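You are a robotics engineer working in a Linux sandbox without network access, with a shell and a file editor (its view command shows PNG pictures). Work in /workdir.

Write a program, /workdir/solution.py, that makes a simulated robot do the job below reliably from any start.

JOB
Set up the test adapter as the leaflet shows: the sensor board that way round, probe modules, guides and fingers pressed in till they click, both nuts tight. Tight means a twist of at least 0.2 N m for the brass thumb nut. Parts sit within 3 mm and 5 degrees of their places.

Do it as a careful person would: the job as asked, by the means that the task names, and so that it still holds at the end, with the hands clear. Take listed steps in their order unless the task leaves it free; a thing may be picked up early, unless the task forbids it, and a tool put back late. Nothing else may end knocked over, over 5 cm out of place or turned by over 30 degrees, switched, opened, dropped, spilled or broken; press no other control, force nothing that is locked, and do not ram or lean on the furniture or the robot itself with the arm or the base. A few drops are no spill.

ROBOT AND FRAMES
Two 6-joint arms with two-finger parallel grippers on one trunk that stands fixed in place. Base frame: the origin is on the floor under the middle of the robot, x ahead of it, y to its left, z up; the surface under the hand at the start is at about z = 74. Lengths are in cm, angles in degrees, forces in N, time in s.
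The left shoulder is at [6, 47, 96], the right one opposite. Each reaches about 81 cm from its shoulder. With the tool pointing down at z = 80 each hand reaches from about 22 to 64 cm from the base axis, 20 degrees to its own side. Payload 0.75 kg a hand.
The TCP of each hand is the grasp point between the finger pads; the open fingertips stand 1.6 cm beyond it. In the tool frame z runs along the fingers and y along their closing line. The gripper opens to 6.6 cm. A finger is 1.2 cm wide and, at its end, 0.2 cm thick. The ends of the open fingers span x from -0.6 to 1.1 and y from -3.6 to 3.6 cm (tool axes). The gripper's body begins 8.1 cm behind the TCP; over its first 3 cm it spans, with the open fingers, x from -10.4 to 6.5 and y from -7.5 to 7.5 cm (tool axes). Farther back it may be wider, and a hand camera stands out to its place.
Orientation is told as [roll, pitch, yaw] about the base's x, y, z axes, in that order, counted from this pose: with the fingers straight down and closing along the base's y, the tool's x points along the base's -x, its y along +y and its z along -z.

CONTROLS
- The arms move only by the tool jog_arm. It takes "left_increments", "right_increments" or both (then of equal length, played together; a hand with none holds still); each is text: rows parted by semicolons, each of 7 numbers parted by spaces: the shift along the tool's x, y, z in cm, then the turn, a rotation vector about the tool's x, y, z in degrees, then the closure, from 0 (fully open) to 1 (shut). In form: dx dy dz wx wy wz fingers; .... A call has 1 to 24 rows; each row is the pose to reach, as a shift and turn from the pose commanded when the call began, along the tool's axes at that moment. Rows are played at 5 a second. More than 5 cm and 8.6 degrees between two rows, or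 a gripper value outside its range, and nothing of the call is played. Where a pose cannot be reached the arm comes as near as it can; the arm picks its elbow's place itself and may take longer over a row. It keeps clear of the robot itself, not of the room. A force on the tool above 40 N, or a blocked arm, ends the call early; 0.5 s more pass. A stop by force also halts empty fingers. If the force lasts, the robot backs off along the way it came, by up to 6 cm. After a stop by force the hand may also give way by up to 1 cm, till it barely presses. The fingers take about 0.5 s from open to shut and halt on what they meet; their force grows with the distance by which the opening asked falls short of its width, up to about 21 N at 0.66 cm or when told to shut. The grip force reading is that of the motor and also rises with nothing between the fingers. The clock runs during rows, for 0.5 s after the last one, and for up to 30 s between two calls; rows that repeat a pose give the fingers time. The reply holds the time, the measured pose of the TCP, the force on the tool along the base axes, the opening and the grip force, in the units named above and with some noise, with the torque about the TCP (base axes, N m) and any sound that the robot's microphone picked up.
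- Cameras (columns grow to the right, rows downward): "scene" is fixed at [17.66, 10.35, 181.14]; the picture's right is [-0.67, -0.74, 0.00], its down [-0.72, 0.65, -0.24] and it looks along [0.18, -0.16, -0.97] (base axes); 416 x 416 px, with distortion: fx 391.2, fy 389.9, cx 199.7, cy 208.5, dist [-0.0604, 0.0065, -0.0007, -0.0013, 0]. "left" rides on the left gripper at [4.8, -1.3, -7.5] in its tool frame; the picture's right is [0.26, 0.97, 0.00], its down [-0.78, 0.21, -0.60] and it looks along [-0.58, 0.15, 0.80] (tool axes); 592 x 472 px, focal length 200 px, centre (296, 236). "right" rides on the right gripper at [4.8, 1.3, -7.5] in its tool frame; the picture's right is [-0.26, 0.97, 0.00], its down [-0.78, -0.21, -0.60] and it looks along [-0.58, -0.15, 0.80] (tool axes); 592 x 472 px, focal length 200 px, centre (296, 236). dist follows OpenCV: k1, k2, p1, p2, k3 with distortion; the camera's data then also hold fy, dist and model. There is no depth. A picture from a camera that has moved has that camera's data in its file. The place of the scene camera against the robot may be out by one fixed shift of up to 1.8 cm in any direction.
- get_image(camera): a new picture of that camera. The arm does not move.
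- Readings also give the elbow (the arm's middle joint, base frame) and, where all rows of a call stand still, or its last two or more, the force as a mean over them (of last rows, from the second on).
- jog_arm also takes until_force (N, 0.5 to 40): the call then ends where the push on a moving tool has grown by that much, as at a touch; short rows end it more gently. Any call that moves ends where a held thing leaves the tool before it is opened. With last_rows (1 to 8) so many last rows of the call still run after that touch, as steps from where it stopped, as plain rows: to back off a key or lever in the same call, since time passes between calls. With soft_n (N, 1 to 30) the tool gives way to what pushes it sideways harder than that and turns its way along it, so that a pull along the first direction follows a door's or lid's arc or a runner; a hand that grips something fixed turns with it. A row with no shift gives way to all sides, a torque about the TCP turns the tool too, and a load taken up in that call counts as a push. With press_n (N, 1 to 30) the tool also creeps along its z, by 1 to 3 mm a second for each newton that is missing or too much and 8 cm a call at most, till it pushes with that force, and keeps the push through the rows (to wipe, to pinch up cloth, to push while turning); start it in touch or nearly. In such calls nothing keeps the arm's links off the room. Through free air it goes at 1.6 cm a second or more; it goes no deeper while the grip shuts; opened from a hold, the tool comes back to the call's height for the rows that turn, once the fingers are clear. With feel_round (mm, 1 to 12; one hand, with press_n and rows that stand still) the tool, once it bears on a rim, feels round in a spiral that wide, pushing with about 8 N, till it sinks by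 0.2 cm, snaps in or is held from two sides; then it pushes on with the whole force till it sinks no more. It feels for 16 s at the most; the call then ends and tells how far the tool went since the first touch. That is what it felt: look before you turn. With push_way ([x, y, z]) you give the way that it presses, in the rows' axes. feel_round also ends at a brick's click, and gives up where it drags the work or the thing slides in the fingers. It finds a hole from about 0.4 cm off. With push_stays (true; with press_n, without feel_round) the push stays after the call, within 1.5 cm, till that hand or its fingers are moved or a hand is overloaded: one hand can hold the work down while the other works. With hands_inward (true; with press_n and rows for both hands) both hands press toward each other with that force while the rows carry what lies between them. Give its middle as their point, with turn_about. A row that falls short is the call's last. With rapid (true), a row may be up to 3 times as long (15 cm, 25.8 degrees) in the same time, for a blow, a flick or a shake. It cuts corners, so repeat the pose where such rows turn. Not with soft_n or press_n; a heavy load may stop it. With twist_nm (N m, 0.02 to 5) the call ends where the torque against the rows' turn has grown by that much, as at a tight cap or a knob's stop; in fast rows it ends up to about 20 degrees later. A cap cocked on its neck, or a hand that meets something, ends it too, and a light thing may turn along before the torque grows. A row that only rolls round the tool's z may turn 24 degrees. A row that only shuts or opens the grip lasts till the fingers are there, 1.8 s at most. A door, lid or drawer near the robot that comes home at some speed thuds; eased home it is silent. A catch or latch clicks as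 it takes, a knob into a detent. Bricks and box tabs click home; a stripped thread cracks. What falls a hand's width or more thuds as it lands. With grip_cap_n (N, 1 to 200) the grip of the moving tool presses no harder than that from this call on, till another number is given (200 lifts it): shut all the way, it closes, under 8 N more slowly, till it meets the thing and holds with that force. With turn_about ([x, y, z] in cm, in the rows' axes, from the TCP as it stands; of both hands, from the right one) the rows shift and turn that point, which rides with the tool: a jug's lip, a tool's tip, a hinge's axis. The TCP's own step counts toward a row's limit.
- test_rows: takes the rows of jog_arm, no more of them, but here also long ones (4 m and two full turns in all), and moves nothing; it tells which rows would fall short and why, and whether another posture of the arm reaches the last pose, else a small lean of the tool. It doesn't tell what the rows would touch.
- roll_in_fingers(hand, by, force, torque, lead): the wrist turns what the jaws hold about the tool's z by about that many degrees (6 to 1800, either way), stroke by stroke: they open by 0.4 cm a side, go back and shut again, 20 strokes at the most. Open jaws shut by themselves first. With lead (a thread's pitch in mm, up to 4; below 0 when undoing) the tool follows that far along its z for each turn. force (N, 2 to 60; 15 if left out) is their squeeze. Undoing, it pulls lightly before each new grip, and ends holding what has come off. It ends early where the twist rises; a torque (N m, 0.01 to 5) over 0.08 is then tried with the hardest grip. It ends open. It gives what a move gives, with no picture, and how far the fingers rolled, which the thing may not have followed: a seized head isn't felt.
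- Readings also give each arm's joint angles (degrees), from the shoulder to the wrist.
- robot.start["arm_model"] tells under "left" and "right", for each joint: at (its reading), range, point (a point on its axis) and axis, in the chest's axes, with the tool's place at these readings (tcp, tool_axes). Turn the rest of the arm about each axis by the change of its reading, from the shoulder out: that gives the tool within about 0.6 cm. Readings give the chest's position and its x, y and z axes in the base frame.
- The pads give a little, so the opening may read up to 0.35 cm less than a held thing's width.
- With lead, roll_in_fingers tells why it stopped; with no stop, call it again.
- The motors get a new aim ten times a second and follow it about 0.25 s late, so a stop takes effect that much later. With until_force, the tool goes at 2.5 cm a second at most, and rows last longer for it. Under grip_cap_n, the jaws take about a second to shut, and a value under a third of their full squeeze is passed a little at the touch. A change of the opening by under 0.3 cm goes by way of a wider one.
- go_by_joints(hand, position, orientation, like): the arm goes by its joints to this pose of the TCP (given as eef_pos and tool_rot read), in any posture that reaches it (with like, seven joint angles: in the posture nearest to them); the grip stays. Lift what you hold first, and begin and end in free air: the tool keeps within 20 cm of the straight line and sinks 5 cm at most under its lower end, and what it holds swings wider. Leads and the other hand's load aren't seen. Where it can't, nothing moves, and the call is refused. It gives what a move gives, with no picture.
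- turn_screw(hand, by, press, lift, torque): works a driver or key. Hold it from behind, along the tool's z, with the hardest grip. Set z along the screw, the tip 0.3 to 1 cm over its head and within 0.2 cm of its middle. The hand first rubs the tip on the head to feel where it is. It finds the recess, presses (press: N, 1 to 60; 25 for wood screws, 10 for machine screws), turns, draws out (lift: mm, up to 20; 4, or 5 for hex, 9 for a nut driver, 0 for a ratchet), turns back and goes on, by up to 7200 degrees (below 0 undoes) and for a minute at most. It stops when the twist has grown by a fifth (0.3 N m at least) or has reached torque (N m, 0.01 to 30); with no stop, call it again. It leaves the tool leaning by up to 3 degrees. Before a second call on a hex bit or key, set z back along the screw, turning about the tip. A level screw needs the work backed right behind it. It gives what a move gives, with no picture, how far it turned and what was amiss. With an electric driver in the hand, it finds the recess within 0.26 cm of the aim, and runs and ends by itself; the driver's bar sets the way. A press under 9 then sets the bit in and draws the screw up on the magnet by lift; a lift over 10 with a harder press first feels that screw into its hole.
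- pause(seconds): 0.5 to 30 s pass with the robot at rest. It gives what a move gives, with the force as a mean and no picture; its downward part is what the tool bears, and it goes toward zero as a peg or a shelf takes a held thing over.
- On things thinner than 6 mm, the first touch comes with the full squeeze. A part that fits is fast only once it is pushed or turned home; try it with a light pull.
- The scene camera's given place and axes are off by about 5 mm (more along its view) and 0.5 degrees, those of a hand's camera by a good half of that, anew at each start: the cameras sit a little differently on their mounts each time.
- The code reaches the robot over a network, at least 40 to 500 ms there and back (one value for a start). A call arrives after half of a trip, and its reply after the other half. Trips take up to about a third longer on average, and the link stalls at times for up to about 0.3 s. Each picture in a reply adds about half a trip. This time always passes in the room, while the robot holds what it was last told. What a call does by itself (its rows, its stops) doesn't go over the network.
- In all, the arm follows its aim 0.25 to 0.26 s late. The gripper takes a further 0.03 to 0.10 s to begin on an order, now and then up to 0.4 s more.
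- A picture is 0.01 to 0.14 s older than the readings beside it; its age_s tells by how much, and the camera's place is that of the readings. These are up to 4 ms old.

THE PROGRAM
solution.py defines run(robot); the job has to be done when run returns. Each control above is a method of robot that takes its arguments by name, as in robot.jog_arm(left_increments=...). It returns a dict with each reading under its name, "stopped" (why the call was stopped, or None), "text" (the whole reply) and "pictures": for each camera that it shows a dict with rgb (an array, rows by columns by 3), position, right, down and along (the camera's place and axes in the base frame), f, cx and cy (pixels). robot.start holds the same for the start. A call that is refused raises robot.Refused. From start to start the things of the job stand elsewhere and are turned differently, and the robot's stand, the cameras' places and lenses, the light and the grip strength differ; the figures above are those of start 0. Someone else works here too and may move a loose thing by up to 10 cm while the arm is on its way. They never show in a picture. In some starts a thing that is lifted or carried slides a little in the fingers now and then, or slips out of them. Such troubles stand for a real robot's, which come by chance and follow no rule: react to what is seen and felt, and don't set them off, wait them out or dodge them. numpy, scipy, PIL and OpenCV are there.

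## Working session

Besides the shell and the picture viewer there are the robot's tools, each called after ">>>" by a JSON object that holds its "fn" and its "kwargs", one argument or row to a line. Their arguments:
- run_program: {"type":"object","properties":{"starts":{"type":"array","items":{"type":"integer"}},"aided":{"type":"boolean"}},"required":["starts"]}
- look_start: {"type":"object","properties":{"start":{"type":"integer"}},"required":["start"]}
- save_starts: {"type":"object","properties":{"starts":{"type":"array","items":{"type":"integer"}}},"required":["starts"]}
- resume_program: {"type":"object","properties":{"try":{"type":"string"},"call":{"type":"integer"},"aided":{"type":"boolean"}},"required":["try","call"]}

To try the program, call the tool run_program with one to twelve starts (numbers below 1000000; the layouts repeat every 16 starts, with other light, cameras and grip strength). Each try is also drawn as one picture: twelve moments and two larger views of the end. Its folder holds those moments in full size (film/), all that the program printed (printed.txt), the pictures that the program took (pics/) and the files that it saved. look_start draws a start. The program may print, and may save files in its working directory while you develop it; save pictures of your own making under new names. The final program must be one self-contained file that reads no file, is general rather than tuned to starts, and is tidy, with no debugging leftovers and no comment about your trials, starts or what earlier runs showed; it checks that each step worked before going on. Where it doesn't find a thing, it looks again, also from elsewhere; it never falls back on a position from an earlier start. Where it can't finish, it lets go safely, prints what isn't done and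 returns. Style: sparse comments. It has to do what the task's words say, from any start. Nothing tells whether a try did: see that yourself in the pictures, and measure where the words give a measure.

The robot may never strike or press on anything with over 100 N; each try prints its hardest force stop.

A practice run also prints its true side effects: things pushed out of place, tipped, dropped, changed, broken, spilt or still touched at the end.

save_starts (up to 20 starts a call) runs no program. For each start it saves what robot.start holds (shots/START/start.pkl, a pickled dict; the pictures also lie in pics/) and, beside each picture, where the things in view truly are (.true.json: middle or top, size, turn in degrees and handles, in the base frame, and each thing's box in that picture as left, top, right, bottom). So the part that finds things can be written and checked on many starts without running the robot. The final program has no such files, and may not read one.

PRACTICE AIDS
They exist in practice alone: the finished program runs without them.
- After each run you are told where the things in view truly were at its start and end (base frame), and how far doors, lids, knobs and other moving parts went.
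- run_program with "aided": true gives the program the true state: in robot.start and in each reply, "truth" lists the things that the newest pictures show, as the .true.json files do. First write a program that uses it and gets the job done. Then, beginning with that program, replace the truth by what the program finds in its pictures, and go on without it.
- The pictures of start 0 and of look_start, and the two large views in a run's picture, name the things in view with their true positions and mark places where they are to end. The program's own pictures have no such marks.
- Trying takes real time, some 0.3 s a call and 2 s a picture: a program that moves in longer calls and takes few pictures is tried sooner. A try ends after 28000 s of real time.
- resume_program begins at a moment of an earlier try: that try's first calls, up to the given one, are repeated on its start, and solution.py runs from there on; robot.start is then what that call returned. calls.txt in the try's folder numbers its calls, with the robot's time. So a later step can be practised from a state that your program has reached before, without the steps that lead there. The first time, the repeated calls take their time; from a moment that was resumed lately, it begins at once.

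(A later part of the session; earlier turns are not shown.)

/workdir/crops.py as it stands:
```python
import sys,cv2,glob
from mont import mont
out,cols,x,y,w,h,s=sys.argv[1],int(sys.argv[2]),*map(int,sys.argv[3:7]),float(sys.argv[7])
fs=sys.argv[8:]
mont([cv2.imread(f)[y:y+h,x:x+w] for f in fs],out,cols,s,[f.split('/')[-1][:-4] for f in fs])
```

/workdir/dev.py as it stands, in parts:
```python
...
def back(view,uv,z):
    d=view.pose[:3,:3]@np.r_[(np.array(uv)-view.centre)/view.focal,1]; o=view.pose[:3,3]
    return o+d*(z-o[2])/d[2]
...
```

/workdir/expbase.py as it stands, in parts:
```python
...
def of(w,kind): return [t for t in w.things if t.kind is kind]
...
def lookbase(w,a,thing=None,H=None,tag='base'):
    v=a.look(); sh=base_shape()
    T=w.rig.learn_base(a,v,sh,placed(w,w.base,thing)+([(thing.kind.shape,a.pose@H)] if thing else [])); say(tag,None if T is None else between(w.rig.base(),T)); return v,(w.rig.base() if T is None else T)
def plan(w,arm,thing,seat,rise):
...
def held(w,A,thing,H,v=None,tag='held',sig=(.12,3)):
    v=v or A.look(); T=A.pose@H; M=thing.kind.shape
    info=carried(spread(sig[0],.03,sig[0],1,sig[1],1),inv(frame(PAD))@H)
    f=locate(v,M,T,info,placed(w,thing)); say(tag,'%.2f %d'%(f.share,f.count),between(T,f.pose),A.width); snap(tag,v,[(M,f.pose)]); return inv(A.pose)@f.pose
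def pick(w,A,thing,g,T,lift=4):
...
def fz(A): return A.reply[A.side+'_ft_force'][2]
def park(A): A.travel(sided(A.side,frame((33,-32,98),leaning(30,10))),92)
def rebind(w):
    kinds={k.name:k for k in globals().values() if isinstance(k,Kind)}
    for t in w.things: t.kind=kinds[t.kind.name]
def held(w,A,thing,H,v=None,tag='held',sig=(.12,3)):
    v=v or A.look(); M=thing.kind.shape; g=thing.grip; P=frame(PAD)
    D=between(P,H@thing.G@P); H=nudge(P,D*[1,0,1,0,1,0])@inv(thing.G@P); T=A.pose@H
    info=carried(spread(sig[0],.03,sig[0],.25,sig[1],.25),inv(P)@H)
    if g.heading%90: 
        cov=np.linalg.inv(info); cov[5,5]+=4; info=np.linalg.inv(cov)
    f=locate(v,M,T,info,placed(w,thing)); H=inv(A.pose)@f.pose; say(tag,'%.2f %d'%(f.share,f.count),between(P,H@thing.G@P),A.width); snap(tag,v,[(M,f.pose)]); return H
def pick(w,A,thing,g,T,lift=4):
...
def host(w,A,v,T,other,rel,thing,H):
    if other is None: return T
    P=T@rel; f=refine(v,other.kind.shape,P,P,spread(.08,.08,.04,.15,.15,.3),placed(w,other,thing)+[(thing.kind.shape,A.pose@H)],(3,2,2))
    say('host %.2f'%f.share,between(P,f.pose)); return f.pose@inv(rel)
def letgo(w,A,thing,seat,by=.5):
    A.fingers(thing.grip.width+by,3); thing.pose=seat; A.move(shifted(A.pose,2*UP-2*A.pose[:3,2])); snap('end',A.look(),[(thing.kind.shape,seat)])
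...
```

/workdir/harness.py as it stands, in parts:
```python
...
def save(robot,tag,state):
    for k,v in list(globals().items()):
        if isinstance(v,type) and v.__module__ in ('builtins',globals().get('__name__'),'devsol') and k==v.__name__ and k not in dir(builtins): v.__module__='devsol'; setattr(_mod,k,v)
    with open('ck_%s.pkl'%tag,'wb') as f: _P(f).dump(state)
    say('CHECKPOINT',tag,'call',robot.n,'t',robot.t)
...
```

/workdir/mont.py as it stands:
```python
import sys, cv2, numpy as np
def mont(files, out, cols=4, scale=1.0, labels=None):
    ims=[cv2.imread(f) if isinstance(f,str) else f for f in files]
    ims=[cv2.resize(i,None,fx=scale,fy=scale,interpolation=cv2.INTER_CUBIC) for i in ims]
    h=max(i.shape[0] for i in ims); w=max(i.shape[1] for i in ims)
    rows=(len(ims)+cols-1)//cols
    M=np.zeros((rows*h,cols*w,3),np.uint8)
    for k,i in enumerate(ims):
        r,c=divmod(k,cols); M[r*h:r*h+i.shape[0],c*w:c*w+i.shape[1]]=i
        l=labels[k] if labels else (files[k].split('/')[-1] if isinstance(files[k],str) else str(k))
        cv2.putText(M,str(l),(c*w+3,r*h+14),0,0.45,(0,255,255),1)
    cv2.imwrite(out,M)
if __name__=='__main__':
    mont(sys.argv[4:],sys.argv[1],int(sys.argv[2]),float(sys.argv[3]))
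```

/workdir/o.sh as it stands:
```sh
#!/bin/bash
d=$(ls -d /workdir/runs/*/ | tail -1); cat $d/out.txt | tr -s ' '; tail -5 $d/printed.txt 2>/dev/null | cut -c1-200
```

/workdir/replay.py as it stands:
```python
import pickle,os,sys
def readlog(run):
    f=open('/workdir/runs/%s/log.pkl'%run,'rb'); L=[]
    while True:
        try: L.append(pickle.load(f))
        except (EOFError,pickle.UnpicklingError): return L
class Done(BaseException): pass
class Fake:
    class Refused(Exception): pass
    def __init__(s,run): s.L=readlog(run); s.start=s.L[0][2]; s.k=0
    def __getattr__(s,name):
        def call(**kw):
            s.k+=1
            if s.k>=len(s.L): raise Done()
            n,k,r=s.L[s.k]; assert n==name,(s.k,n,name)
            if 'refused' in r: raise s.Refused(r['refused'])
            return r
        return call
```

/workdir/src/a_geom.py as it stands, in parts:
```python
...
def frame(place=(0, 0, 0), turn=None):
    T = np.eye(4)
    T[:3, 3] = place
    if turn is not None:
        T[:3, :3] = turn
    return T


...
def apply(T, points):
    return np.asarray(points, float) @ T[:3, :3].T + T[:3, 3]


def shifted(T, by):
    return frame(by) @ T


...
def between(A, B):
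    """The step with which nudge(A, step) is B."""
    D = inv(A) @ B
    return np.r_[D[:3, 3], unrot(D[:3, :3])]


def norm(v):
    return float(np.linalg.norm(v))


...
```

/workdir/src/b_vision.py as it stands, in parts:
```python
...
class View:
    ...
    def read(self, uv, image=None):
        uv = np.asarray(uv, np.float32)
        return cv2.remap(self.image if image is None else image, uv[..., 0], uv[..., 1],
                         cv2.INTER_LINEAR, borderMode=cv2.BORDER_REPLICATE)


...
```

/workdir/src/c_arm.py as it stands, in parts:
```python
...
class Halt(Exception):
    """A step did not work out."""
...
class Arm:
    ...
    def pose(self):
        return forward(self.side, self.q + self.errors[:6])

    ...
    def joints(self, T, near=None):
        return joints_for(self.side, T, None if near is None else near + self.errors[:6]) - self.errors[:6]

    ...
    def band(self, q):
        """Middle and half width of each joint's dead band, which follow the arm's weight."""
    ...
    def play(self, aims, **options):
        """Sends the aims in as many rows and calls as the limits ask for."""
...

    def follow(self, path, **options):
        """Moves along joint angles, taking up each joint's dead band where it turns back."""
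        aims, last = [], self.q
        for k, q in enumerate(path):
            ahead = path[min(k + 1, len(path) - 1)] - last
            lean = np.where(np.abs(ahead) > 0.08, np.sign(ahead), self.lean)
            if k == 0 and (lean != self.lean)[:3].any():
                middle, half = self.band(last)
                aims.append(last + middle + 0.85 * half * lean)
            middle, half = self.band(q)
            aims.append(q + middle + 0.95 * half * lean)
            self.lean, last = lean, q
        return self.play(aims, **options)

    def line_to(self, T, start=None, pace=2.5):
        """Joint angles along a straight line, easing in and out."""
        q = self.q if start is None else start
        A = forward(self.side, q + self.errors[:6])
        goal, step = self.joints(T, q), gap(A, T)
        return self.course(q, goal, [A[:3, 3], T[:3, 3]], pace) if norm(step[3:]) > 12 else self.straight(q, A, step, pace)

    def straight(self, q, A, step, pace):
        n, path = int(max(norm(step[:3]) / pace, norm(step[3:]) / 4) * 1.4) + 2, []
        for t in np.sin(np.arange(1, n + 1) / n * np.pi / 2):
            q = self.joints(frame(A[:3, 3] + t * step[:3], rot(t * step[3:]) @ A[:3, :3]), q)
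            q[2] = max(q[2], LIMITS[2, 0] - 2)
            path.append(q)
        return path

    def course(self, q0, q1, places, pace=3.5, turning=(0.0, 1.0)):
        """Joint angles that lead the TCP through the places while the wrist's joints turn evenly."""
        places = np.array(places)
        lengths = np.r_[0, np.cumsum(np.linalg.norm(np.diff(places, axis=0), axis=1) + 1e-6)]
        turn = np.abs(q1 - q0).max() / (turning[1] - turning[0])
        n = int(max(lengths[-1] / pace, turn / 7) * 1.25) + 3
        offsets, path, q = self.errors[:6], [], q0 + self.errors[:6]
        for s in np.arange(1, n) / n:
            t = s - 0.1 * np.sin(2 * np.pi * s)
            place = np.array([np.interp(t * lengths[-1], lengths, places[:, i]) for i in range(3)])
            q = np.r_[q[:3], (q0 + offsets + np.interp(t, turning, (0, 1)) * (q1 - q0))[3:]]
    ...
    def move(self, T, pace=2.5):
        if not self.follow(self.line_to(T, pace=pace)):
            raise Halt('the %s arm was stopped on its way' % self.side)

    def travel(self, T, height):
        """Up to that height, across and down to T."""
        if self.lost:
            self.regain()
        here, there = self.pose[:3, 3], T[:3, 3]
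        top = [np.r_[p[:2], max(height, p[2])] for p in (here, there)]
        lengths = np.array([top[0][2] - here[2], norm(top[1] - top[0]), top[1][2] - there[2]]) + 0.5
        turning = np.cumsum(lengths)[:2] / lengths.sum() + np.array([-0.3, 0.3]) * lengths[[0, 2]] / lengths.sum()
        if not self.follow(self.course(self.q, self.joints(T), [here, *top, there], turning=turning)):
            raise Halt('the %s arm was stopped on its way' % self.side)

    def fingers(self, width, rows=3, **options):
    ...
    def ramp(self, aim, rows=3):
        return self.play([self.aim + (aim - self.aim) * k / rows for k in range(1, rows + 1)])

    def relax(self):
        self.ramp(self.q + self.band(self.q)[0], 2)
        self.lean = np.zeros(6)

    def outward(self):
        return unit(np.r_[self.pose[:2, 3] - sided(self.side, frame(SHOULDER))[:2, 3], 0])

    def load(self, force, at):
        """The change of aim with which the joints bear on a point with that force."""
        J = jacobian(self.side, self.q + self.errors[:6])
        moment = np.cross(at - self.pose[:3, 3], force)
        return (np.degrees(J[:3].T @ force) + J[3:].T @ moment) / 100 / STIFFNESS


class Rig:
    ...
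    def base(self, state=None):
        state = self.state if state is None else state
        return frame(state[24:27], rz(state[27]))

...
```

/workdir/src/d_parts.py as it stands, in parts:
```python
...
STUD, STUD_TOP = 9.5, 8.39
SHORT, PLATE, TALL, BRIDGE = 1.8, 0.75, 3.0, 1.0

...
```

```bash
cd /workdir; ./o.sh
```

```text
plan right guide cost 7.04 69.6 51 [ 8.04 35.33 121.12 112.06 39.66 -155.83] [ 36.42 68.25 38.36 43.9 39.77 -66.43]
sight tray 0.73 231 [ 0.16 0.03 0.14 -0.13 -0.36 0.4 ]
grip 3.27 20.8 [-0.11 0.02 -0. -0.04 -0.09 0.31] [-0.2 -0.03 -0.02 0. 0.06 0.12]
lifted 0.74 40 [ 0.02 0.01 -0.11 0.75 0.92 0.62] 3.27
base [ 0.04 0.05 -0.02 0.01 0.04 0.03]
host 0.58 [ 0.02 0.1 0.08 0.05 -0.04 0.19]
hover 0.40 21 [ 0.05 -0. -0.09 -0.34 0.21 -0.3 ] 3.21
land 0 [0.1 0.05 0.67] 5.6 [ 0.3 0.06 -0.16] rad 0.11
(3, 0) [0.19 0.06 0.67] 6.2 [ 0.38 -0.56 0.01]
(5, -4) [0.15 0.03 0.65] 9.4 [ 0.4 0.07 -0.31]
(5, 4) [0.24 0.1 0.65] 10.0 [ 0.37 -0.09 -0.09]
base [ 0.01 0.04 -0.02 0.02 0.06 0.01]
host 0.34 [ 0.1 -0.01 0.03 0. 0. 0.22]
hover 0.46 23 [ 0.04 -0. -0.09 -0.11 -0.04 -0.11] 3.2
land 0 [-0.06 0.12 0.74] 6.1 [ 0.53 0.11 -0.22] rad 0.04
(3, 0) [-0. 0.17 0.71] 7.5 [ 0.5 -0.29 -0.08]
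(5, -4) [-0.04 0.16 0.7 ] 12.6 [0.57 0.31 0.03]
(5, 4) [0.06 0.17 0.7 ] 9.9 [ 0.41 0.15 -0.13]
base [0.03 0.03 0. 0.03 0.03 0.01]
host 0.56 [ 0.06 0.07 0.09 0.01 -0.05 0.41]
hover 0.49 25 [ 0.03 -0.01 -0.1 -0.59 -1.24 -0.52] 3.2
land -0.1 [0.11 0.04 0.69] 5.6 [ 0.47 -0.27 -0.15] rad 0.11
base [ 0. 0.01 -0.02 0.04 0.05 -0.03]
host 0.59 [ 0.05 0.05 0.08 0.02 -0.04 0.38]
hover 0.46 24 [ 0.02 -0. -0.1 -0.46 -2.1 -0.42] 3.2
land 0.1 [0.14 0.03 0.7 ] 6.8 [ 0.29 -0.07 -0.26] rad 0.12
(3, 0) [0.19 0.09 0.68] 8.3 [ 0.46 -0.17 -0.21]
(5, -4) [0.12 0.05 0.66] 9.5 [ 0.39 -0.31 -0.18]
(5, 4) [0.13 0.12 0.62] 8.0 [ 0.08 -0.52 -0.07]
base [ 0.04 0.06 -0.03 0.02 0.05 0.01]
host 0.59 [ 0.06 0.07 0.09 0.02 -0.04 0.45]
hover 0.47 24 [-0.05 -0. -0.1 -0.26 -2.04 -0.23] 3.2
land -0.2 [-0.07 0.07 0.74] 7.2 [ 0.4 -0.19 -0.14] rad -0.01
base [ 0.02 0.01 -0.01 0.01 0.04 0.02]
host 0.57 [ 0.04 0.05 0.09 0.05 -0.05 0.31]
hover 0.46 23 [-0.06 0. -0.09 -0. -1.96 -0.01] 3.2
land 0.2 [0.07 0.09 0.73] 6.8 [0.27 0.07 0.12] rad 0.11
(3, 0) [0.13 0.16 0.65] 8.0 [ 0.43 -0.43 -0.22]
 << 39 jog_arm None right hand out of reach, approached as far as the arm can: row 1 (row 1: joint 2 at its end (1 is at the shoulder); short by 0.4 cm and 1.0 degrees)
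(5, -4) [0.13 0.16 0.65] 6.7 [ 0.41 -0.44 -0.22]
 << 40 jog_arm None right hand out of reach, approached as far as the arm can: row 2 (row 2: joint 2 at its end (1 is at the shoulder); short by 0.8 cm and 1.0 degrees)
(5, 4) [0.07 0.18 0.65] 8.6 [ 0.48 -0.7 -0.29]
plan right guide cost 2.55 0 31 [ 26.64 28.55 118.43 -68.65 25.01 98.86] [ 40.59 54.57 56.51 -28.3 50.17 49.85]
sight tray 0.74 131 [ 0.12 -0.02 -0.04 0.03 0.08 0.29]
grip 1.11 20.9 [-0.13 -0.07 -0.08 -0.12 -0.02 0.08] [-0.24 -0.05 -0.11 -0.18 0.22 0.15]
lifted 0.65 26 [ 0.12 0.01 -0.01 0.02 0.61 0.01] 1.11
base [ 0.04 -0.03 -0.05 -0.11 0.04 0.04]
host 0.71 [ 0.05 -0.06 0.03 0.02 -0.02 -0.28]
hover 0.72 28 [0.12 0. 0.02 0.02 0.91 0. ] 1.11
land 0 [-0.1 0.24 0.71] 5.7 [-0.08 -0.25 0.38] rad 0.05
base [ 0.02 -0.03 -0.07 -0.1 0.04 0.09]
host 0.72 [ 0.1 -0.05 0.04 -0. -0.01 -0.18]
hover 0.72 28 [ 0.11 0. 0.05 0.01 1.03 -0.01] 1.11
land 0 [-0.15 0.23 0.69] 7.8 [ 0.14 -0.29 0.21] rad 0.00
base [ 0.02 -0.03 -0.05 -0.1 0.04 0.07]
host 0.74 [ 0.09 -0.04 0.05 0.01 -0.02 -0.22]
hover 0.72 28 [ 0.12 0. 0.06 0.01 1.06 -0. ] 1.11
land -0.1 [-0.16 0.21 0.68] 5.7 [ 0.22 -0.26 0.28] rad -0.02
base [ 0.02 -0.03 -0.06 -0.08 0.04 0.03]
host 0.73 [ 0.08 -0.04 0.04 -0.01 0.01 -0.2 ]
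hover 0.71 28 [0.12 0. 0.05 0. 1.08 0. ] 1.11
land 0.1 [-0.03 0.31 0.69] 5.2 [ 0.08 -0.33 0.31] rad 0.15
base [ 0.03 -0.04 -0.04 -0.09 0.03 0.08]
host 0.72 [ 0.1 -0.01 0.04 0.01 -0.03 -0.23]
hover 0.73 29 [ 0.11 -0. 0.06 0. 1.02 -0.02] 1.11
land -0.2 [-0.17 0.16 0.65] 7.0 [-0.1 -0.43 0.36] rad -0.05
base [ 0.02 -0.02 -0.04 -0.06 0.02 0.02]
host 0.72 [ 0.1 -0. 0.04 0.01 -0.02 -0.2 ]
hover 0.73 29 [ 0.12 -0. 0.06 0. 1.08 -0.02] 1.11
land 0.2 [0.03 0.29 0.63] 6.3 [-0.23 -0.12 0.38] rad 0.19
CHECKPOINT guides call 69 t 224.1
plan left sensor board cost 4.43 -38.6 47 [ 18.85 32.8 121.13 -64.66 -29.42 35.49] [ 46.28 64.93 42.01 -13.02 27.05 17.8 ]
sight sensor board 0.77 160 [-0.24 -0.06 0.09 -0.05 -0.12 0.57]
grip 3.71 20.9 [ 0.16 -0.11 0.1 -0.15 -0.48 -0.17] [ 0.23 0.04 0.1 0.08 -0.54 0.04]
lifted 0.62 103 [-0.19 -0.03 0.05 1.01 -0.09 1.22] 3.71
base [ 0.02 -0.05 0.03 -0. -0.01 -0.01]
hover 0.68 113 [-0.12 -0.02 -0.02 0.69 -1.32 0.96] 3.71
land [ 0.18 -0.37 1.24 -0.29 -1.3 -0.84] 7.4
held 0.76 133 [-0.21 0.01 0.04 0.95 12.58 1.36] 3.71
plan left tall sleeve cost 0.80 0 31 [52.44 46.47 80.68 -6.16 22.27 9.88] [ 37.25 56. 51.05 6.98 43.06 -13.29]
sight tall sleeve 0.48 25 [ 0.05 -0.02 0.01 0. 0. -0. ]
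grip 1.69 21.0 [ 0.01 0.03 0.02 -0.14 -0.19 0.14] [-0.03 0.06 0. -0.22 0.1 -0.02]
lifted 0.49 23 [ 0.29 0.01 0.01 -0.03 -0.43 0.02] 1.61
base [-0.02 0.01 -0.01 -0.02 -0.01 0.01]
hover 0.66 32 [ 0.3 -0.01 -0.02 -0.01 0.66 0. ] 1.61
land 0 [-0.09 0.12 -0.77] 2.9 [0.08 0.34 0.1 ]
landed 0.64 31 [ 0.34 -0. -0.03 -0.02 0.75 0.01] 1.61
down [-0.05 0.17 -5.61] 6.3 [0.02 0.24 0.41]
plan right tall sleeve cost 0.66 0 19 [49.49 38.91 92.34 -2.58 32.67 -2.46] [32.06 53.56 52.78 0.07 57.65 -9.79]
 << 103 jog_arm None heard: thud
sight tall sleeve 0.50 25 [ 0.12 -0.09 0. 0. -0. -0. ]
grip 1.64 21.2 [ 0.13 0.09 0.15 0.2 -0.35 -0.06] [ 0.11 0.07 0.16 0.09 -0.26 -0.05]
lifted 0.40 18 [-0.21 -0. -0.16 0.02 -1.12 -0.01] 1.64
base [-0.01 -0.03 -0.02 -0.03 -0.02 -0.08]
hover 0.47 21 [-0.2 0. -0.19 0.01 -0.71 -0.01] 1.64
land 0 [-0.01 0.01 -0.57] 2.3 [ 0.15 -0.14 0.08]
landed 0.49 21 [-0.19 -0. -0.22 0.02 -1.56 -0.01] 1.59
down [ 0.02 -0.04 -5.67] 4.5 [ 0.19 -0.15 -0.14]
CHECKPOINT tall call 117 t 307.2
```

```bash
cd /workdir; python3 - <<'E'
from replay import readlog
from mont import mont
import cv2,numpy as np
L=[list(r['pictures'].values())[0]['rgb'][:,:,::-1] for n,k,r in readlog('022_start0') if n=='get_image']
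g=lambda i:(255*(i/255.)**.6).astype(np.uint8)
mont([g(L[k][120:270,230:410].copy()) for k in (1,2,3,9,10,11)],'v/a.png',3,3)
E
```

```text
(no output)
```

View /workdir/v/a.png

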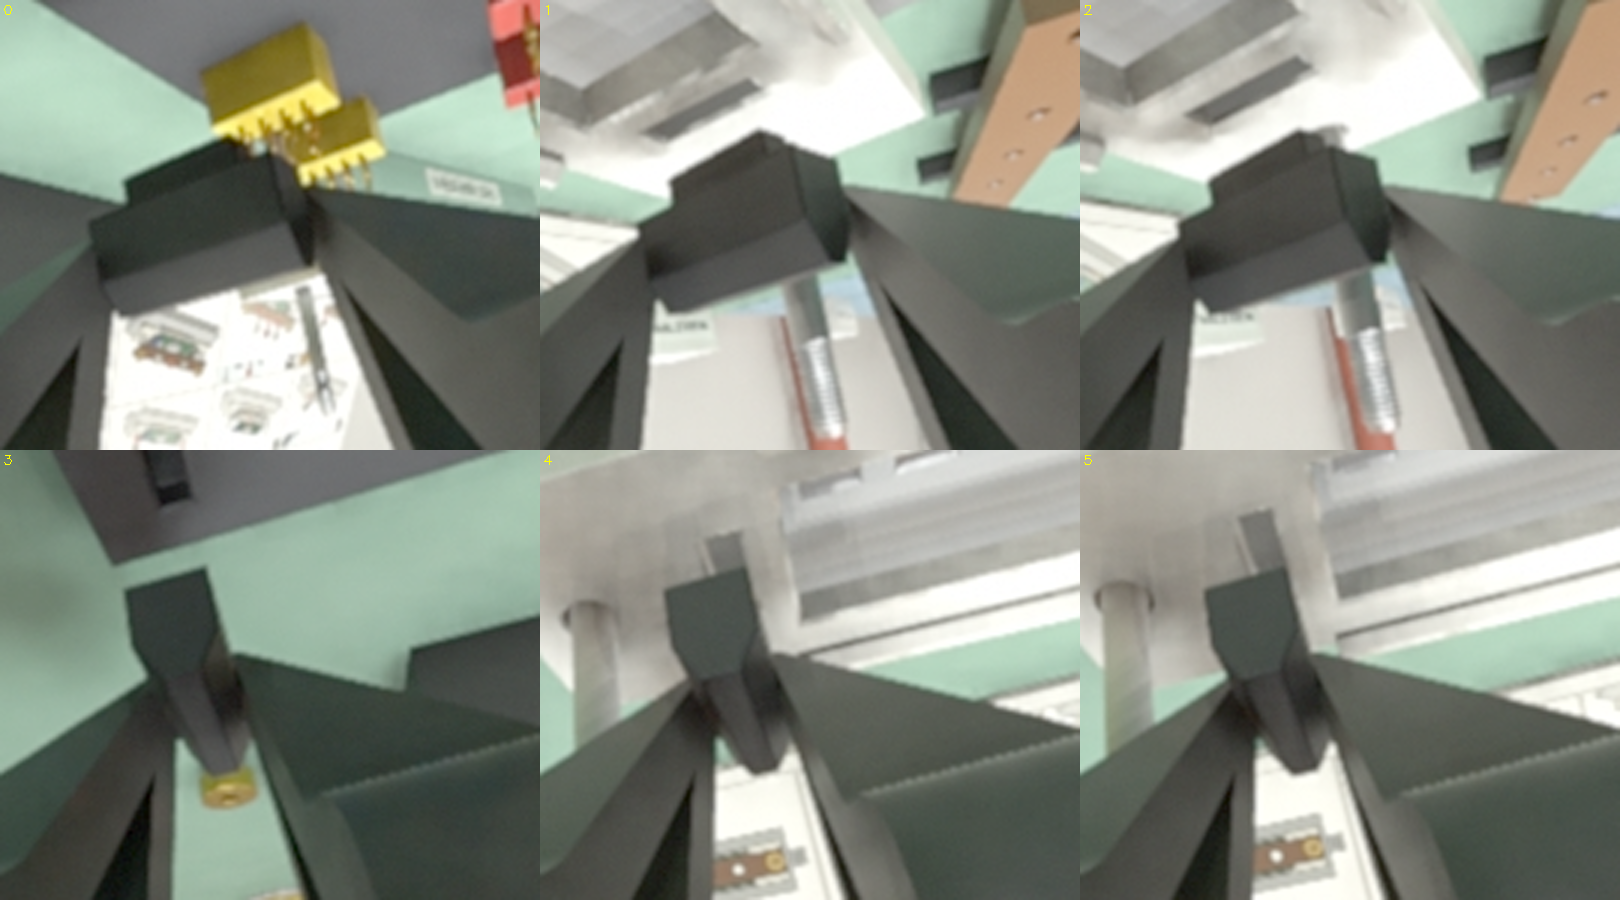

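```bash
cd /workdir; cat > t16.py <<'E'
exec(open('harness.py').read());exec(open('expbase.py').read())
from replay import readlog
from mont import mont
P=[list(r['pictures'].values())[0] for n,k,r in readlog('021_start0') if n=='get_image']
Q=[list(r['pictures'].values())[0] for n,k,r in readlog('022_start0') if n=='get_image']
def g(i):
    i=i.astype(float); lo,hi=np.percentile(i,1),np.percentile(i,99.5); return (255*((i-lo)/(hi-lo)).clip(0,1)**1.3).astype(np.uint8)
c=lambda p,x,y: g(p['rgb'][y-35:y+35,x-45:x+45,::-1])
mont([c(P[0],300,125),c(P[1],290,203),c(P[-1],300,145),c(Q[2],290,158),c(Q[11],280,155),c(Q[4],290,152)],'v/a.png',3,6)
E
python3 t16.py; cat calib.py | head -40
```

```text
from dev import *
def fit_params(make,P,free,obs,iters=6,reach=2.5,verbose=True,others=None):
    """obs: list of [view,T]; optimises the free params and all poses."""
    P=dict(P)
    for it in range(iters):
        sh=make(P); shs=[make({**P,k:P[k]+1e-5}) for k in free]
        n=len(free); H=np.eye(n)*1e-1; g=np.zeros(n); keepd=[]
        for o in obs:
            view,T=o[0],o[1]
            eye=apply(inv(T),view.pose[:3,3]); C=inv(view.pose)@T
            p,t,w=sh.samples(eye,3/view.focal[0]); loc=apply(C,p)
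            keep=(loc[:,2]>1.5)&view.sees(view.pixels(loc))&~sh.hides(eye,p,-0.025)
            ps=[s.samples(eye,3/view.focal[0])[0] for s in shs]
            if any(len(x)!=len(p) for x in ps) or keep.sum()<10: keepd.append(None); continue
            p0=p[keep]; uv,nr=edge_normals(view,C,p0,t[keep]); off,st=edge_offsets(view,uv,nr,reach)
            J=edge_jacobian(view,C,p0,nr)
            K=np.array([((view.pixels(apply(C,x[keep]))-uv)*nr).sum(1)/1e-5 for x in ps]).T
            W=w[keep]*st/(1+(off/(reach/2.5))**2)**2
            A=J.T@(J*W[:,None])+np.eye(6)*1e-2; B=J.T@(K*W[:,None]); b=J.T@(W*off); Ai=np.linalg.inv(A)
            H+=K.T@(K*W[:,None])-B.T@Ai@B; g+=K.T@(W*off)-B.T@Ai@b; keepd.append((Ai,B,b))
        d=np.linalg.solve(H,g)
        for k,x in zip(free,d): P[k]+=x
        for o,kd in zip(obs,keepd):
            if kd: o[1]=nudge(o[1],kd[0]@(kd[2]-kd[1]@d))
    if verbose: print({k:'%.3f~%.3f'%(P[k],s) for k,s in zip(free,np.sqrt(np.diag(np.linalg.inv(H))))})
    return P
def cam_prior(view,T,own=(0.5,0.5,0.2,0.2,0.2,1),pos=0.8,ang=3.5):
    D=inv(view.pose@frame((0,0,9)))@T
    cov=np.linalg.inv(carried(spread([pos]*3,[ang]*3),D))+np.diag(np.square(own))
    return np.linalg.inv(cov)
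def toolpose(r,s): return frame(r[s+'_eef_pos'],Rotation.from_euler('xyz',r[s+'_tool_rot'],degrees=True).as_matrix()@DOWN)
class R0: start=pickle.load(open('/workdir/shots/0/start.pkl','rb'))
_A={}
def view0(D,n):
    s,r,p=D[n]
    if s not in _A:
        _A[s]=Arm(R0,s); st=pickle.load(open('/workdir/rig0.pkl','rb'))[0]; _A[s].errors=st[:12] if s=='left' else st[12:24]
    _A[s].take(r); return _A[s].view_of(p)
def multi(make,P,T,views,stages,pos=.12,ang=.3):
    """one shared pose start; per-view poses tied to it by a prior"""
```

View /workdir/v/a.png

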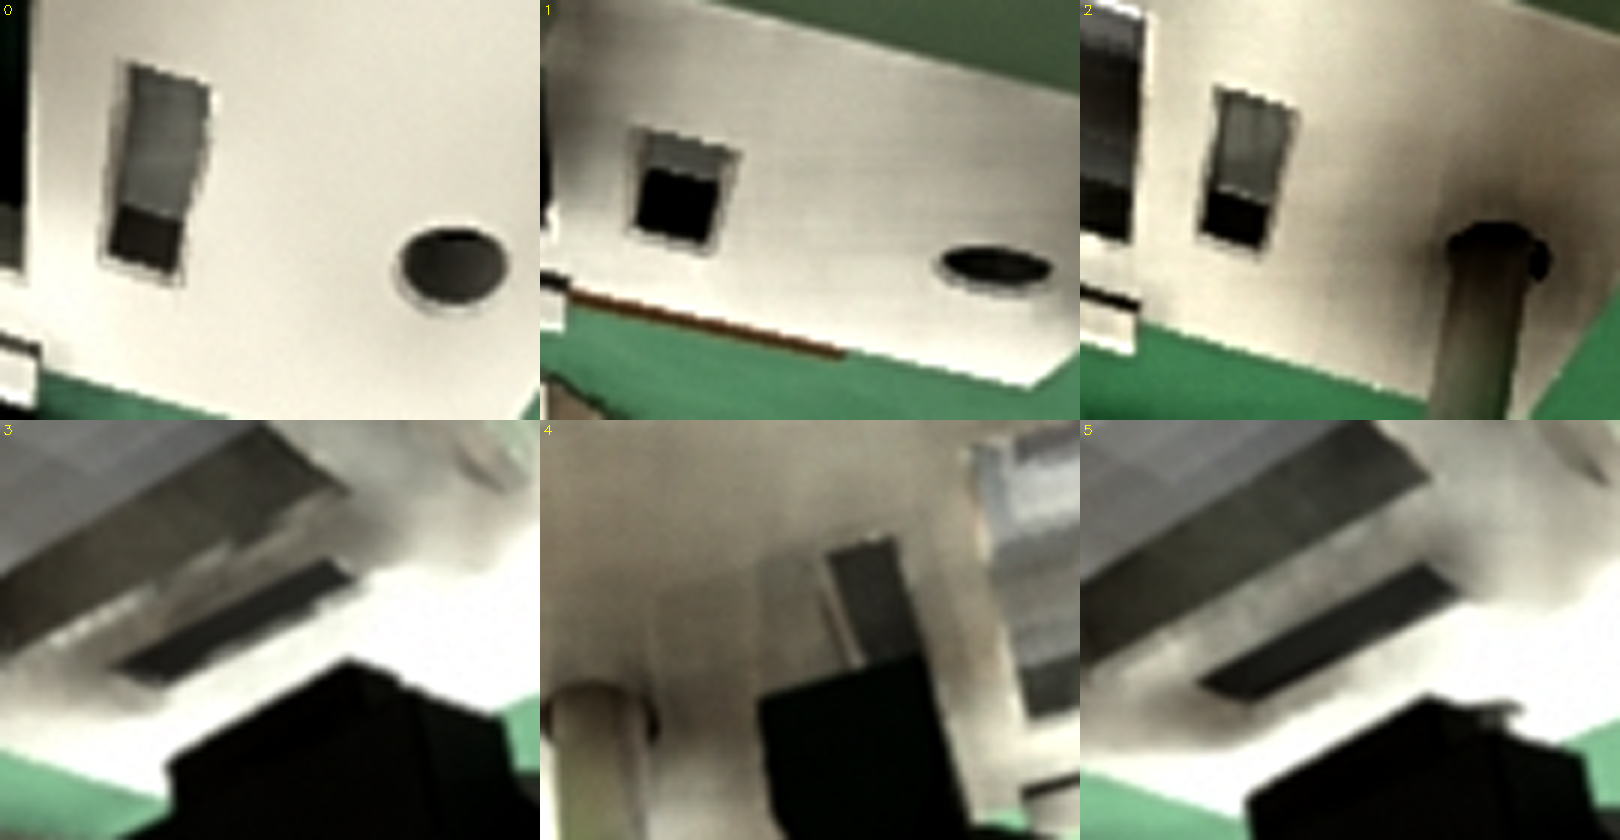

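```bash
cd /workdir; ls runs/022_start0/s | tr '\n' ' '; python3 crops.py v/a.png 3 200 50 800 600 0.65 $(ls runs/022_start0/s/* | tail -15 | sed -n '1p;3p;5p;6p;8p;15p')
```

```text
000_sight.jpg 001_lifted.jpg 002_hover.jpg 003_hover.jpg 004_hover.jpg 005_hover.jpg 006_hover.jpg 007_hover.jpg 008_sight.jpg 009_lifted.jpg 010_hover.jpg 011_hover.jpg 012_hover.jpg 013_hover.jpg 014_hover.jpg 015_hover.jpg 016_sight.jpg 017_lifted.jpg 018_hover.jpg 019_held.jpg 020_end.jpg 021_sight.jpg 022_lifted.jpg 023_hover.jpg 024_landed.jpg 025_end.jpg 026_sight.jpg 027_lifted.jpg 028_hover.jpg 029_landed.jpg 030_end.jpg 
```

View /workdir/v/a.png

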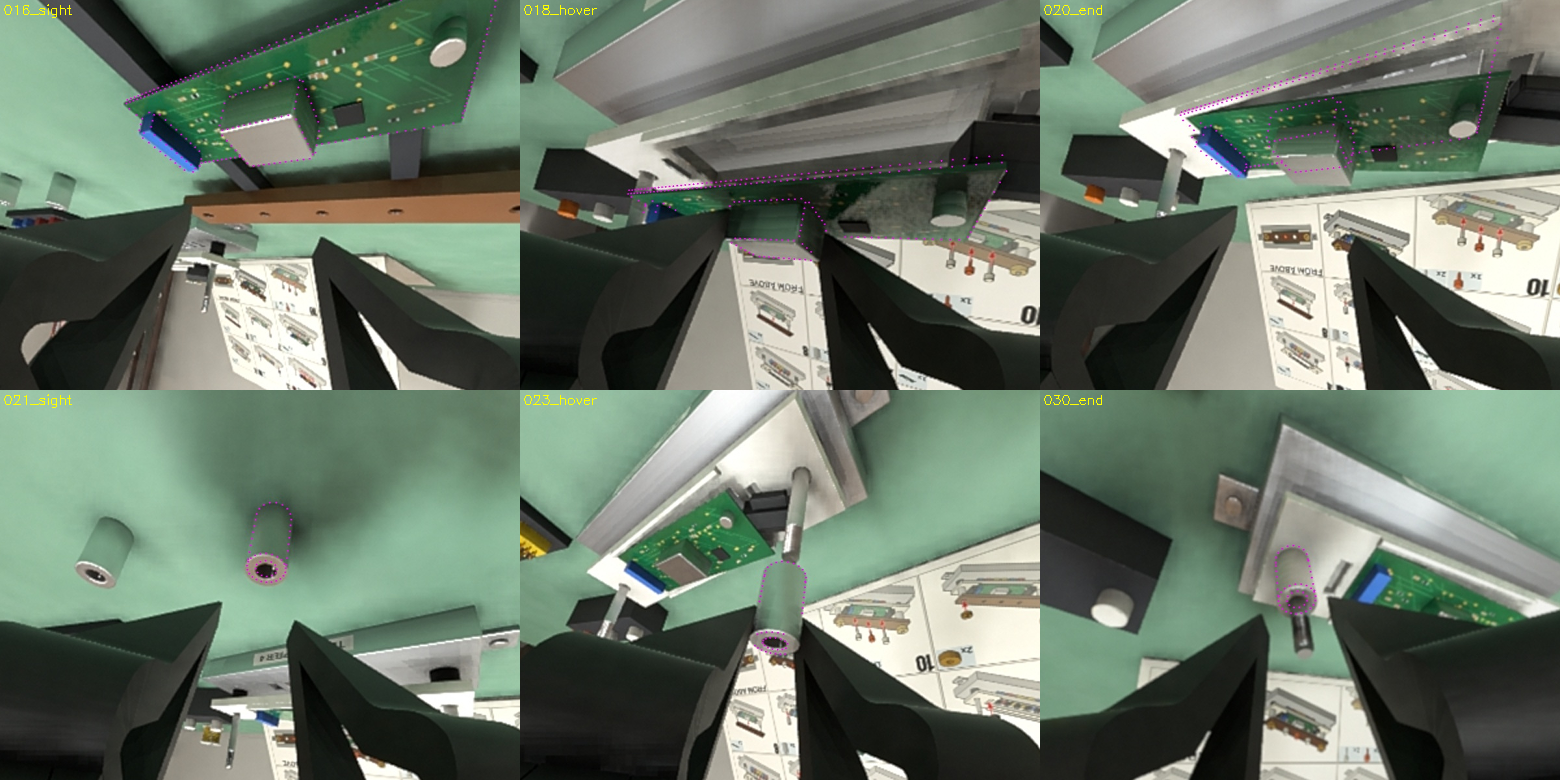

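```bash
cd /workdir; python3 - <<'E'
s=open('src/c_arm.py').read()
a=s.index("    def follow(self, path"); b=s.index("    def line_to(")
s=s[:a]+'''    def follow(self, path, **options):
        """Moves along joint angles, taking up each joint's dead band where it turns back."""
        aims, last, path = [], self.q, np.array(path)
        for k, q in enumerate(path):
            ahead = path[min(k + 1, len(path) - 1):] - last
            first = ahead[(np.abs(ahead) > 0.06).argmax(0), np.arange(6)]
            lean = np.where(np.abs(first) > 0.06, np.sign(first), self.lean)
            if k == 0 and (lean != self.lean)[:3].any():
                middle, half = self.band(last)
                aims.append(last + middle + 0.85 * half * lean)
            middle, half = self.band(q)
            aims.append(q + middle + 0.95 * half * lean)
            self.lean, last = lean, q
        return self.play(aims, **options)

    def above(self, T, height):
        """Joint angles over T from which every joint comes down to it from one definite side."""
        low = self.joints(T, self.q)
        step = self.joints(shifted(T, height * UP), low) - low
        return low + np.where(np.abs(step) < 0.3, np.where(step < -0.15, -0.3, 0.3), step)

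    def rise(self, T, height):
        goal = self.above(T, height)
        self.go([self.q + (goal - self.q) * t for t in (0.35, 0.7, 0.9, 1.0)])

    def land(self, T, pace=0.25):
        """Comes over T first and then straight down to it."""
        height = self.pose[2, 3] - T[2, 3]
        n = int(height / pace) + 1
        heights = height * (1 - np.arange(n + 1) / n)
        line = np.array([self.joints(shifted(T, h * UP), self.q) for h in heights])
        aside = np.clip((heights / height - 0.3) / 0.7, 0, 1)[:, None] * (self.q - line[0])
        self.go((line + aside)[1:])

    def go(self, path):
        if not self.follow(path):
            raise Halt('the %s arm was stopped on its way' % self.side)

'''+s[b:]
s=s.replace("""        if not self.follow(self.line_to(T, pace=pace)):
            raise Halt('the %s arm was stopped on its way' % self.side)
""","""        self.go(self.line_to(T, pace=pace))
""")
s=s.replace("""        if not self.follow(self.course(self.q, self.joints(T), [here, *top, there], turning=turning)):
            raise Halt('the %s arm was stopped on its way' % self.side)
""","""        self.go(self.course(self.q, self.joints(T), [here, *top, there], turning=turning))
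""")
open('src/c_arm.py','w').write(s)
s=open('src/d_parts.py').read()
s=s.replace("1.8, 0.75, 3.0, 1.0","1.8, 0.8, 3.0, 1.0")
open('src/d_parts.py','w').write(s)
E
cat >> expbase.py <<'E'
def click(w,A,thing,seat,entry,other=None,rel=None,lift=4,pecks=8):
    c,g,T0,T1=plan(w,A,thing,seat,entry+1.5); H=pick(w,A,thing,g,T0,lift)
    S=inv(w.rig.base())@T1@inv(g.pose)
    A.travel(shifted(T1,(entry+1.6)*UP),88+entry); u=A.outward(); t=np.cross(UP,u); foot=np.array([0,0,-entry]); U=np.array([u,t,UP])
    save(A.robot,'hover',(w,H,S))
    def off(): return U@(apply(A.pose@H,foot)-apply(seat,foot))
    def st(): return '%s %4.1f %s'%(off(),fz(A),between(seat,A.pose@H)[3:])
    bias=np.zeros(3)
    for k,d in enumerate(((0,0),(0,0),(-.1,0),(.1,0),(0,.1),(0,-.1),(-.2,0),(.2,0))[:pecks]):
        d=np.r_[d,0]
        if k%2==0: v,T=lookbase(w,A,thing,H); seat=host(w,A,v,T,other,rel,thing,H)@S; H=held(w,A,thing,H,v,'hover')
        goal=shifted(seat@inv(H),(d-bias)@U+(entry-.1)*UP)
        A.rise(goal,1.3); A.land(goal); say('land',d[:2],bias[:2],st()); e=(off()-d)*[1,1,0]; bias+=.7*e; a0=A.aim.copy(); q0=A.q.copy()
        if norm(e)>.15 and off()[2]>entry-.15: continue
        for F,r in ((4,0),(5,-4),(5,3),(8,0)):
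            A.ramp(a0+A.load(-F*UP+r*u,seat[:3,3])); say('   ',(F,r),st())
            if off()[2]<entry-.22: break
        if off()[2]<entry-.22: break
    else: raise Halt('no')
    a0=a0+A.q-q0; A.sounds=''
    for F in np.arange(4,20,2):
        A.ramp(a0+A.load(-F*UP,apply(seat,foot)),2); say('   ',F,st())
        if A.sounds: break
    held(w,A,thing,H,None,'after'); A.relax(); letgo(w,A,thing,seat)
E
cat > exp.py <<'E'
def run(robot):
    robot=Spy(robot); w=load(robot,'021_start0','carrier'); L,A=w.L,w.A; B=w.rig.base(); rebind(w); park(L)
    C=of(w,CARRIER)[0]
    for t,i in zip(of(w,GUIDE)[::-1],(-1,1)):
        click(w,A,t,B@frame((0,i*6.84,SHORT+PLATE)),.62,C,frame((0,0,SHORT)))
        save(robot,'guide%d'%i,w)
E
```

```text
(no output)
```

>>> {"fn": "resume_program", "kwargs": {
  "try": "021_start0",
  "call": 77
}}

```text
start 0: the program crashed; ended at 184 s after 38 calls; force stops 0; side effects: ta guide1 is still touched; picture: runs/023_start0/film.png
truly, at the start (base frame, cm): white board carrier middle [38.7, 26.1, 75.8], turned -106.0 degrees; green sensor board middle [47.1, 23.7, 76.0], turned -106.0 degrees; brown bridge bar middle [54.7, 21.5, 75.7], turned -106.0 degrees; short black sleeve middle [43.7, -11.7, 74.9], turned -129.0 degrees; tall silver sleeve middle [43.5, -0.1, 75.5], turned -101.0 degrees; short black sleeve middle [50.0, 2.5, 74.9], turned -61.0 degrees; tall silver sleeve middle [39.8, -7.6, 75.5], turned -73.0 degrees; red probe module middle [46.1, -18.8, 76.1], turned -107.0 degrees; blue probe module middle [43.3, -28.0, 76.1], turned -107.0 degrees; yellow probe module middle [51.6, -20.5, 76.1], turned -107.0 degrees; yellow probe module middle [50.2, -25.1, 76.1], turned -107.0 degrees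; red probe module middle [44.7, -23.4, 76.1], turned -107.0 degrees; blue probe module middle [41.9, -32.6, 76.1], turned -107.0 degrees; black board guide middle [48.9, -29.7, 75.7], turned -107.0 degrees; brass thumb nut middle [62.6, -40.3, 74.7], turned -94.0 degrees; black board guide middle [47.5, -34.3, 75.7], turned -107.0 degrees
truly, at the end (base frame, cm): white board carrier middle [58.5, -4.1, 78.6], turned -90.0 degrees; green sensor board middle [47.1, 23.7, 76.0], turned -106.0 degrees; brown bridge bar middle [54.7, 21.5, 75.7], turned -106.0 degrees; tall silver sleeve middle [43.5, -0.1, 75.5], turned -101.0 degrees; tall silver sleeve middle [39.8, -7.6, 75.5], turned -73.0 degrees; red probe module middle [46.1, -18.8, 76.1], turned -106.0 degrees; yellow probe module middle [51.6, -20.4, 76.1], turned -106.0 degrees; red probe module middle [44.7, -23.4, 76.1], turned -106.0 degrees; brass thumb nut middle [62.6, -40.3, 74.7], turned -94.0 degrees; black board guide middle [58.5, -10.8, 79.8], turned -88.0 degrees; brass thumb nut middle [70.1, -35.4, 74.7], turned -105.0 degrees; white pressure finger middle [64.0, -22.1, 77.1], turned -105.0 degrees; white pressure finger middle [62.8, -26.5, 77.1], turned -105.0 degrees; orange pressure finger middle [61.6, -30.8, 77.8], turned -105.0 degrees; finger stand middle [62.8, -26.5, 76.1], turned -105.0 degrees; parts holder middle [46.8, -26.5, 74.6], turned -106.0 degrees
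Traceback (most recent call last):
  File "/workdir/exp.py", line 5, in run
    click(w,A,t,B@frame((0,i*6.84,SHORT+PLATE)),.62,C,frame((0,0,SHORT)))
    ~~~~~^^^^^^^^^^^^^^^^^^^^^^^^^^^^^^^^^^^^^^^^^^^^^^^^^^^^^^^^^^^^^^^^
  File "/workdir/expbase.py", line 123, in click
    else: raise Halt('no')
          ^^^^^^^^^^^^^^^^
devsol.Halt: no
```

```bash
cd /workdir; ./o.sh
```

```text
plan right guide cost 2.58 0 31 [ 26.71 28.79 118.36 -68.26 24.95 99.03] [ 40.6 54.66 56.26 -28.28 50.23 49.8 ]
sight tray 0.76 173 [ 0.08 -0.09 0.09 -0.01 -0.02 0.37]
grip 1.08 20.7 [-0.11 -0.01 0.01 -0.14 -0.12 0.12] [-0.19 -0. 0.02 -0.15 -0.01 0.19]
lifted 0.72 27 [ 0.01 0. -0.12 0.02 0.04 0.02] 1.08
CHECKPOINT hover call 10 t 145.9
base [ 0.06 -0.03 -0.06 -0.13 0.04 0.08]
host 0.63 [-0.02 0.02 0.03 -0.01 -0. -0.14]
hover 0.71 28 [ 0.12 0. -0.01 0. -0.31 0. ] 1.08
land [0 0] [0. 0.] [-0.07 0.21 0.63] 5.7 [-0.35 0.01 0.35]
land [0 0] [-0.05 0.15] [0.11 0.18 0.63] 5.5 [-0.28 -0.26 0.58]
base [ 0.07 -0. 0.04 0. 0.01 -0.11]
host 0.63 [-0.01 0.02 -0.03 -0.01 0.07 0.15]
hover 0.68 27 [ 0.12 0. 0. 0. -0.22 -0.01] 1.08
land [-0.1 0. ] [0.03 0.27] [-0.08 0.23 0.69] 5.3 [-0.07 -0.13 0.81]
land [0.1 0. ] [0.05 0.43] [0.2 0.11 0.84] 4.3 [ 0.22 -0.36 0.85]
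base [ 0.04 -0.03 -0.03 -0.11 0.04 0.01]
host 0.60 [-0.01 0.02 -0. 0.03 -0. -0.16]
hover 0.69 27 [ 0.12 0. 0. 0.01 -0.11 -0.01] 1.08
land [0. 0.1] [0.12 0.51] [-0. 0.25 0.7 ] 4.9 [ 0.22 -0.1 0.97]
 (4, 0) [-0.01 0.23 0.62] 9.6 [-0.11 -0.42 1.15]
 (5, -4) [-0.07 0.21 0.6 ] 10.7 [-0.41 -0.3 1.39]
 (5, 3) [-0.02 0.22 0.58] 10.1 [-0.4 -0.2 1.1]
 (8, 0) [-0.01 0.19 0.56] 14.6 [-0.48 -0.33 1.24]
land [ 0. -0.1] [0.11 0.61] [-0.1 0.27 0.68] 6.6 [-0.19 0.14 1.39]
base [ 0.05 0. 0.04 0. 0.01 -0.12]
host 0.58 [-0.04 0.03 -0.04 -0.05 0.04 0.32]
hover 0.67 26 [ 0.11 0. 0.01 0. -0.52 -0.01] 1.08
land [-0.2 0. ] [0.04 0.87] [-0.09 0.19 0.84] 5.3 [ 0.19 -0.36 1.44]
land [0.2 0. ] [0.12 1.01] [0.16 0.12 0.8 ] 4.5 [ 0.28 -0.26 1. ]
 (4, 0) [0.13 0.13 0.63] 9.3 [-0.17 -0.32 1.58]
 (5, -4) [0.06 0.11 0.58] 10.1 [-0.65 -0.13 2.1 ]
 (5, 3) [0.1 0.15 0.57] 12.0 [-0.62 -0.13 1.92]
 (8, 0) [0.1 0.12 0.56] 15.5 [-0.69 -0.32 1.96]
    ~~~~~^^^^^^^^^^^^^^^^^^^^^^^^^^^^^^^^^^^^^^^^^^^^^^^^^^^^^^^^^^^^^^^^
  File "/workdir/expbase.py", line 123, in click
    else: raise Halt('no')
          ^^^^^^^^^^^^^^^^
devsol.Halt: no
```

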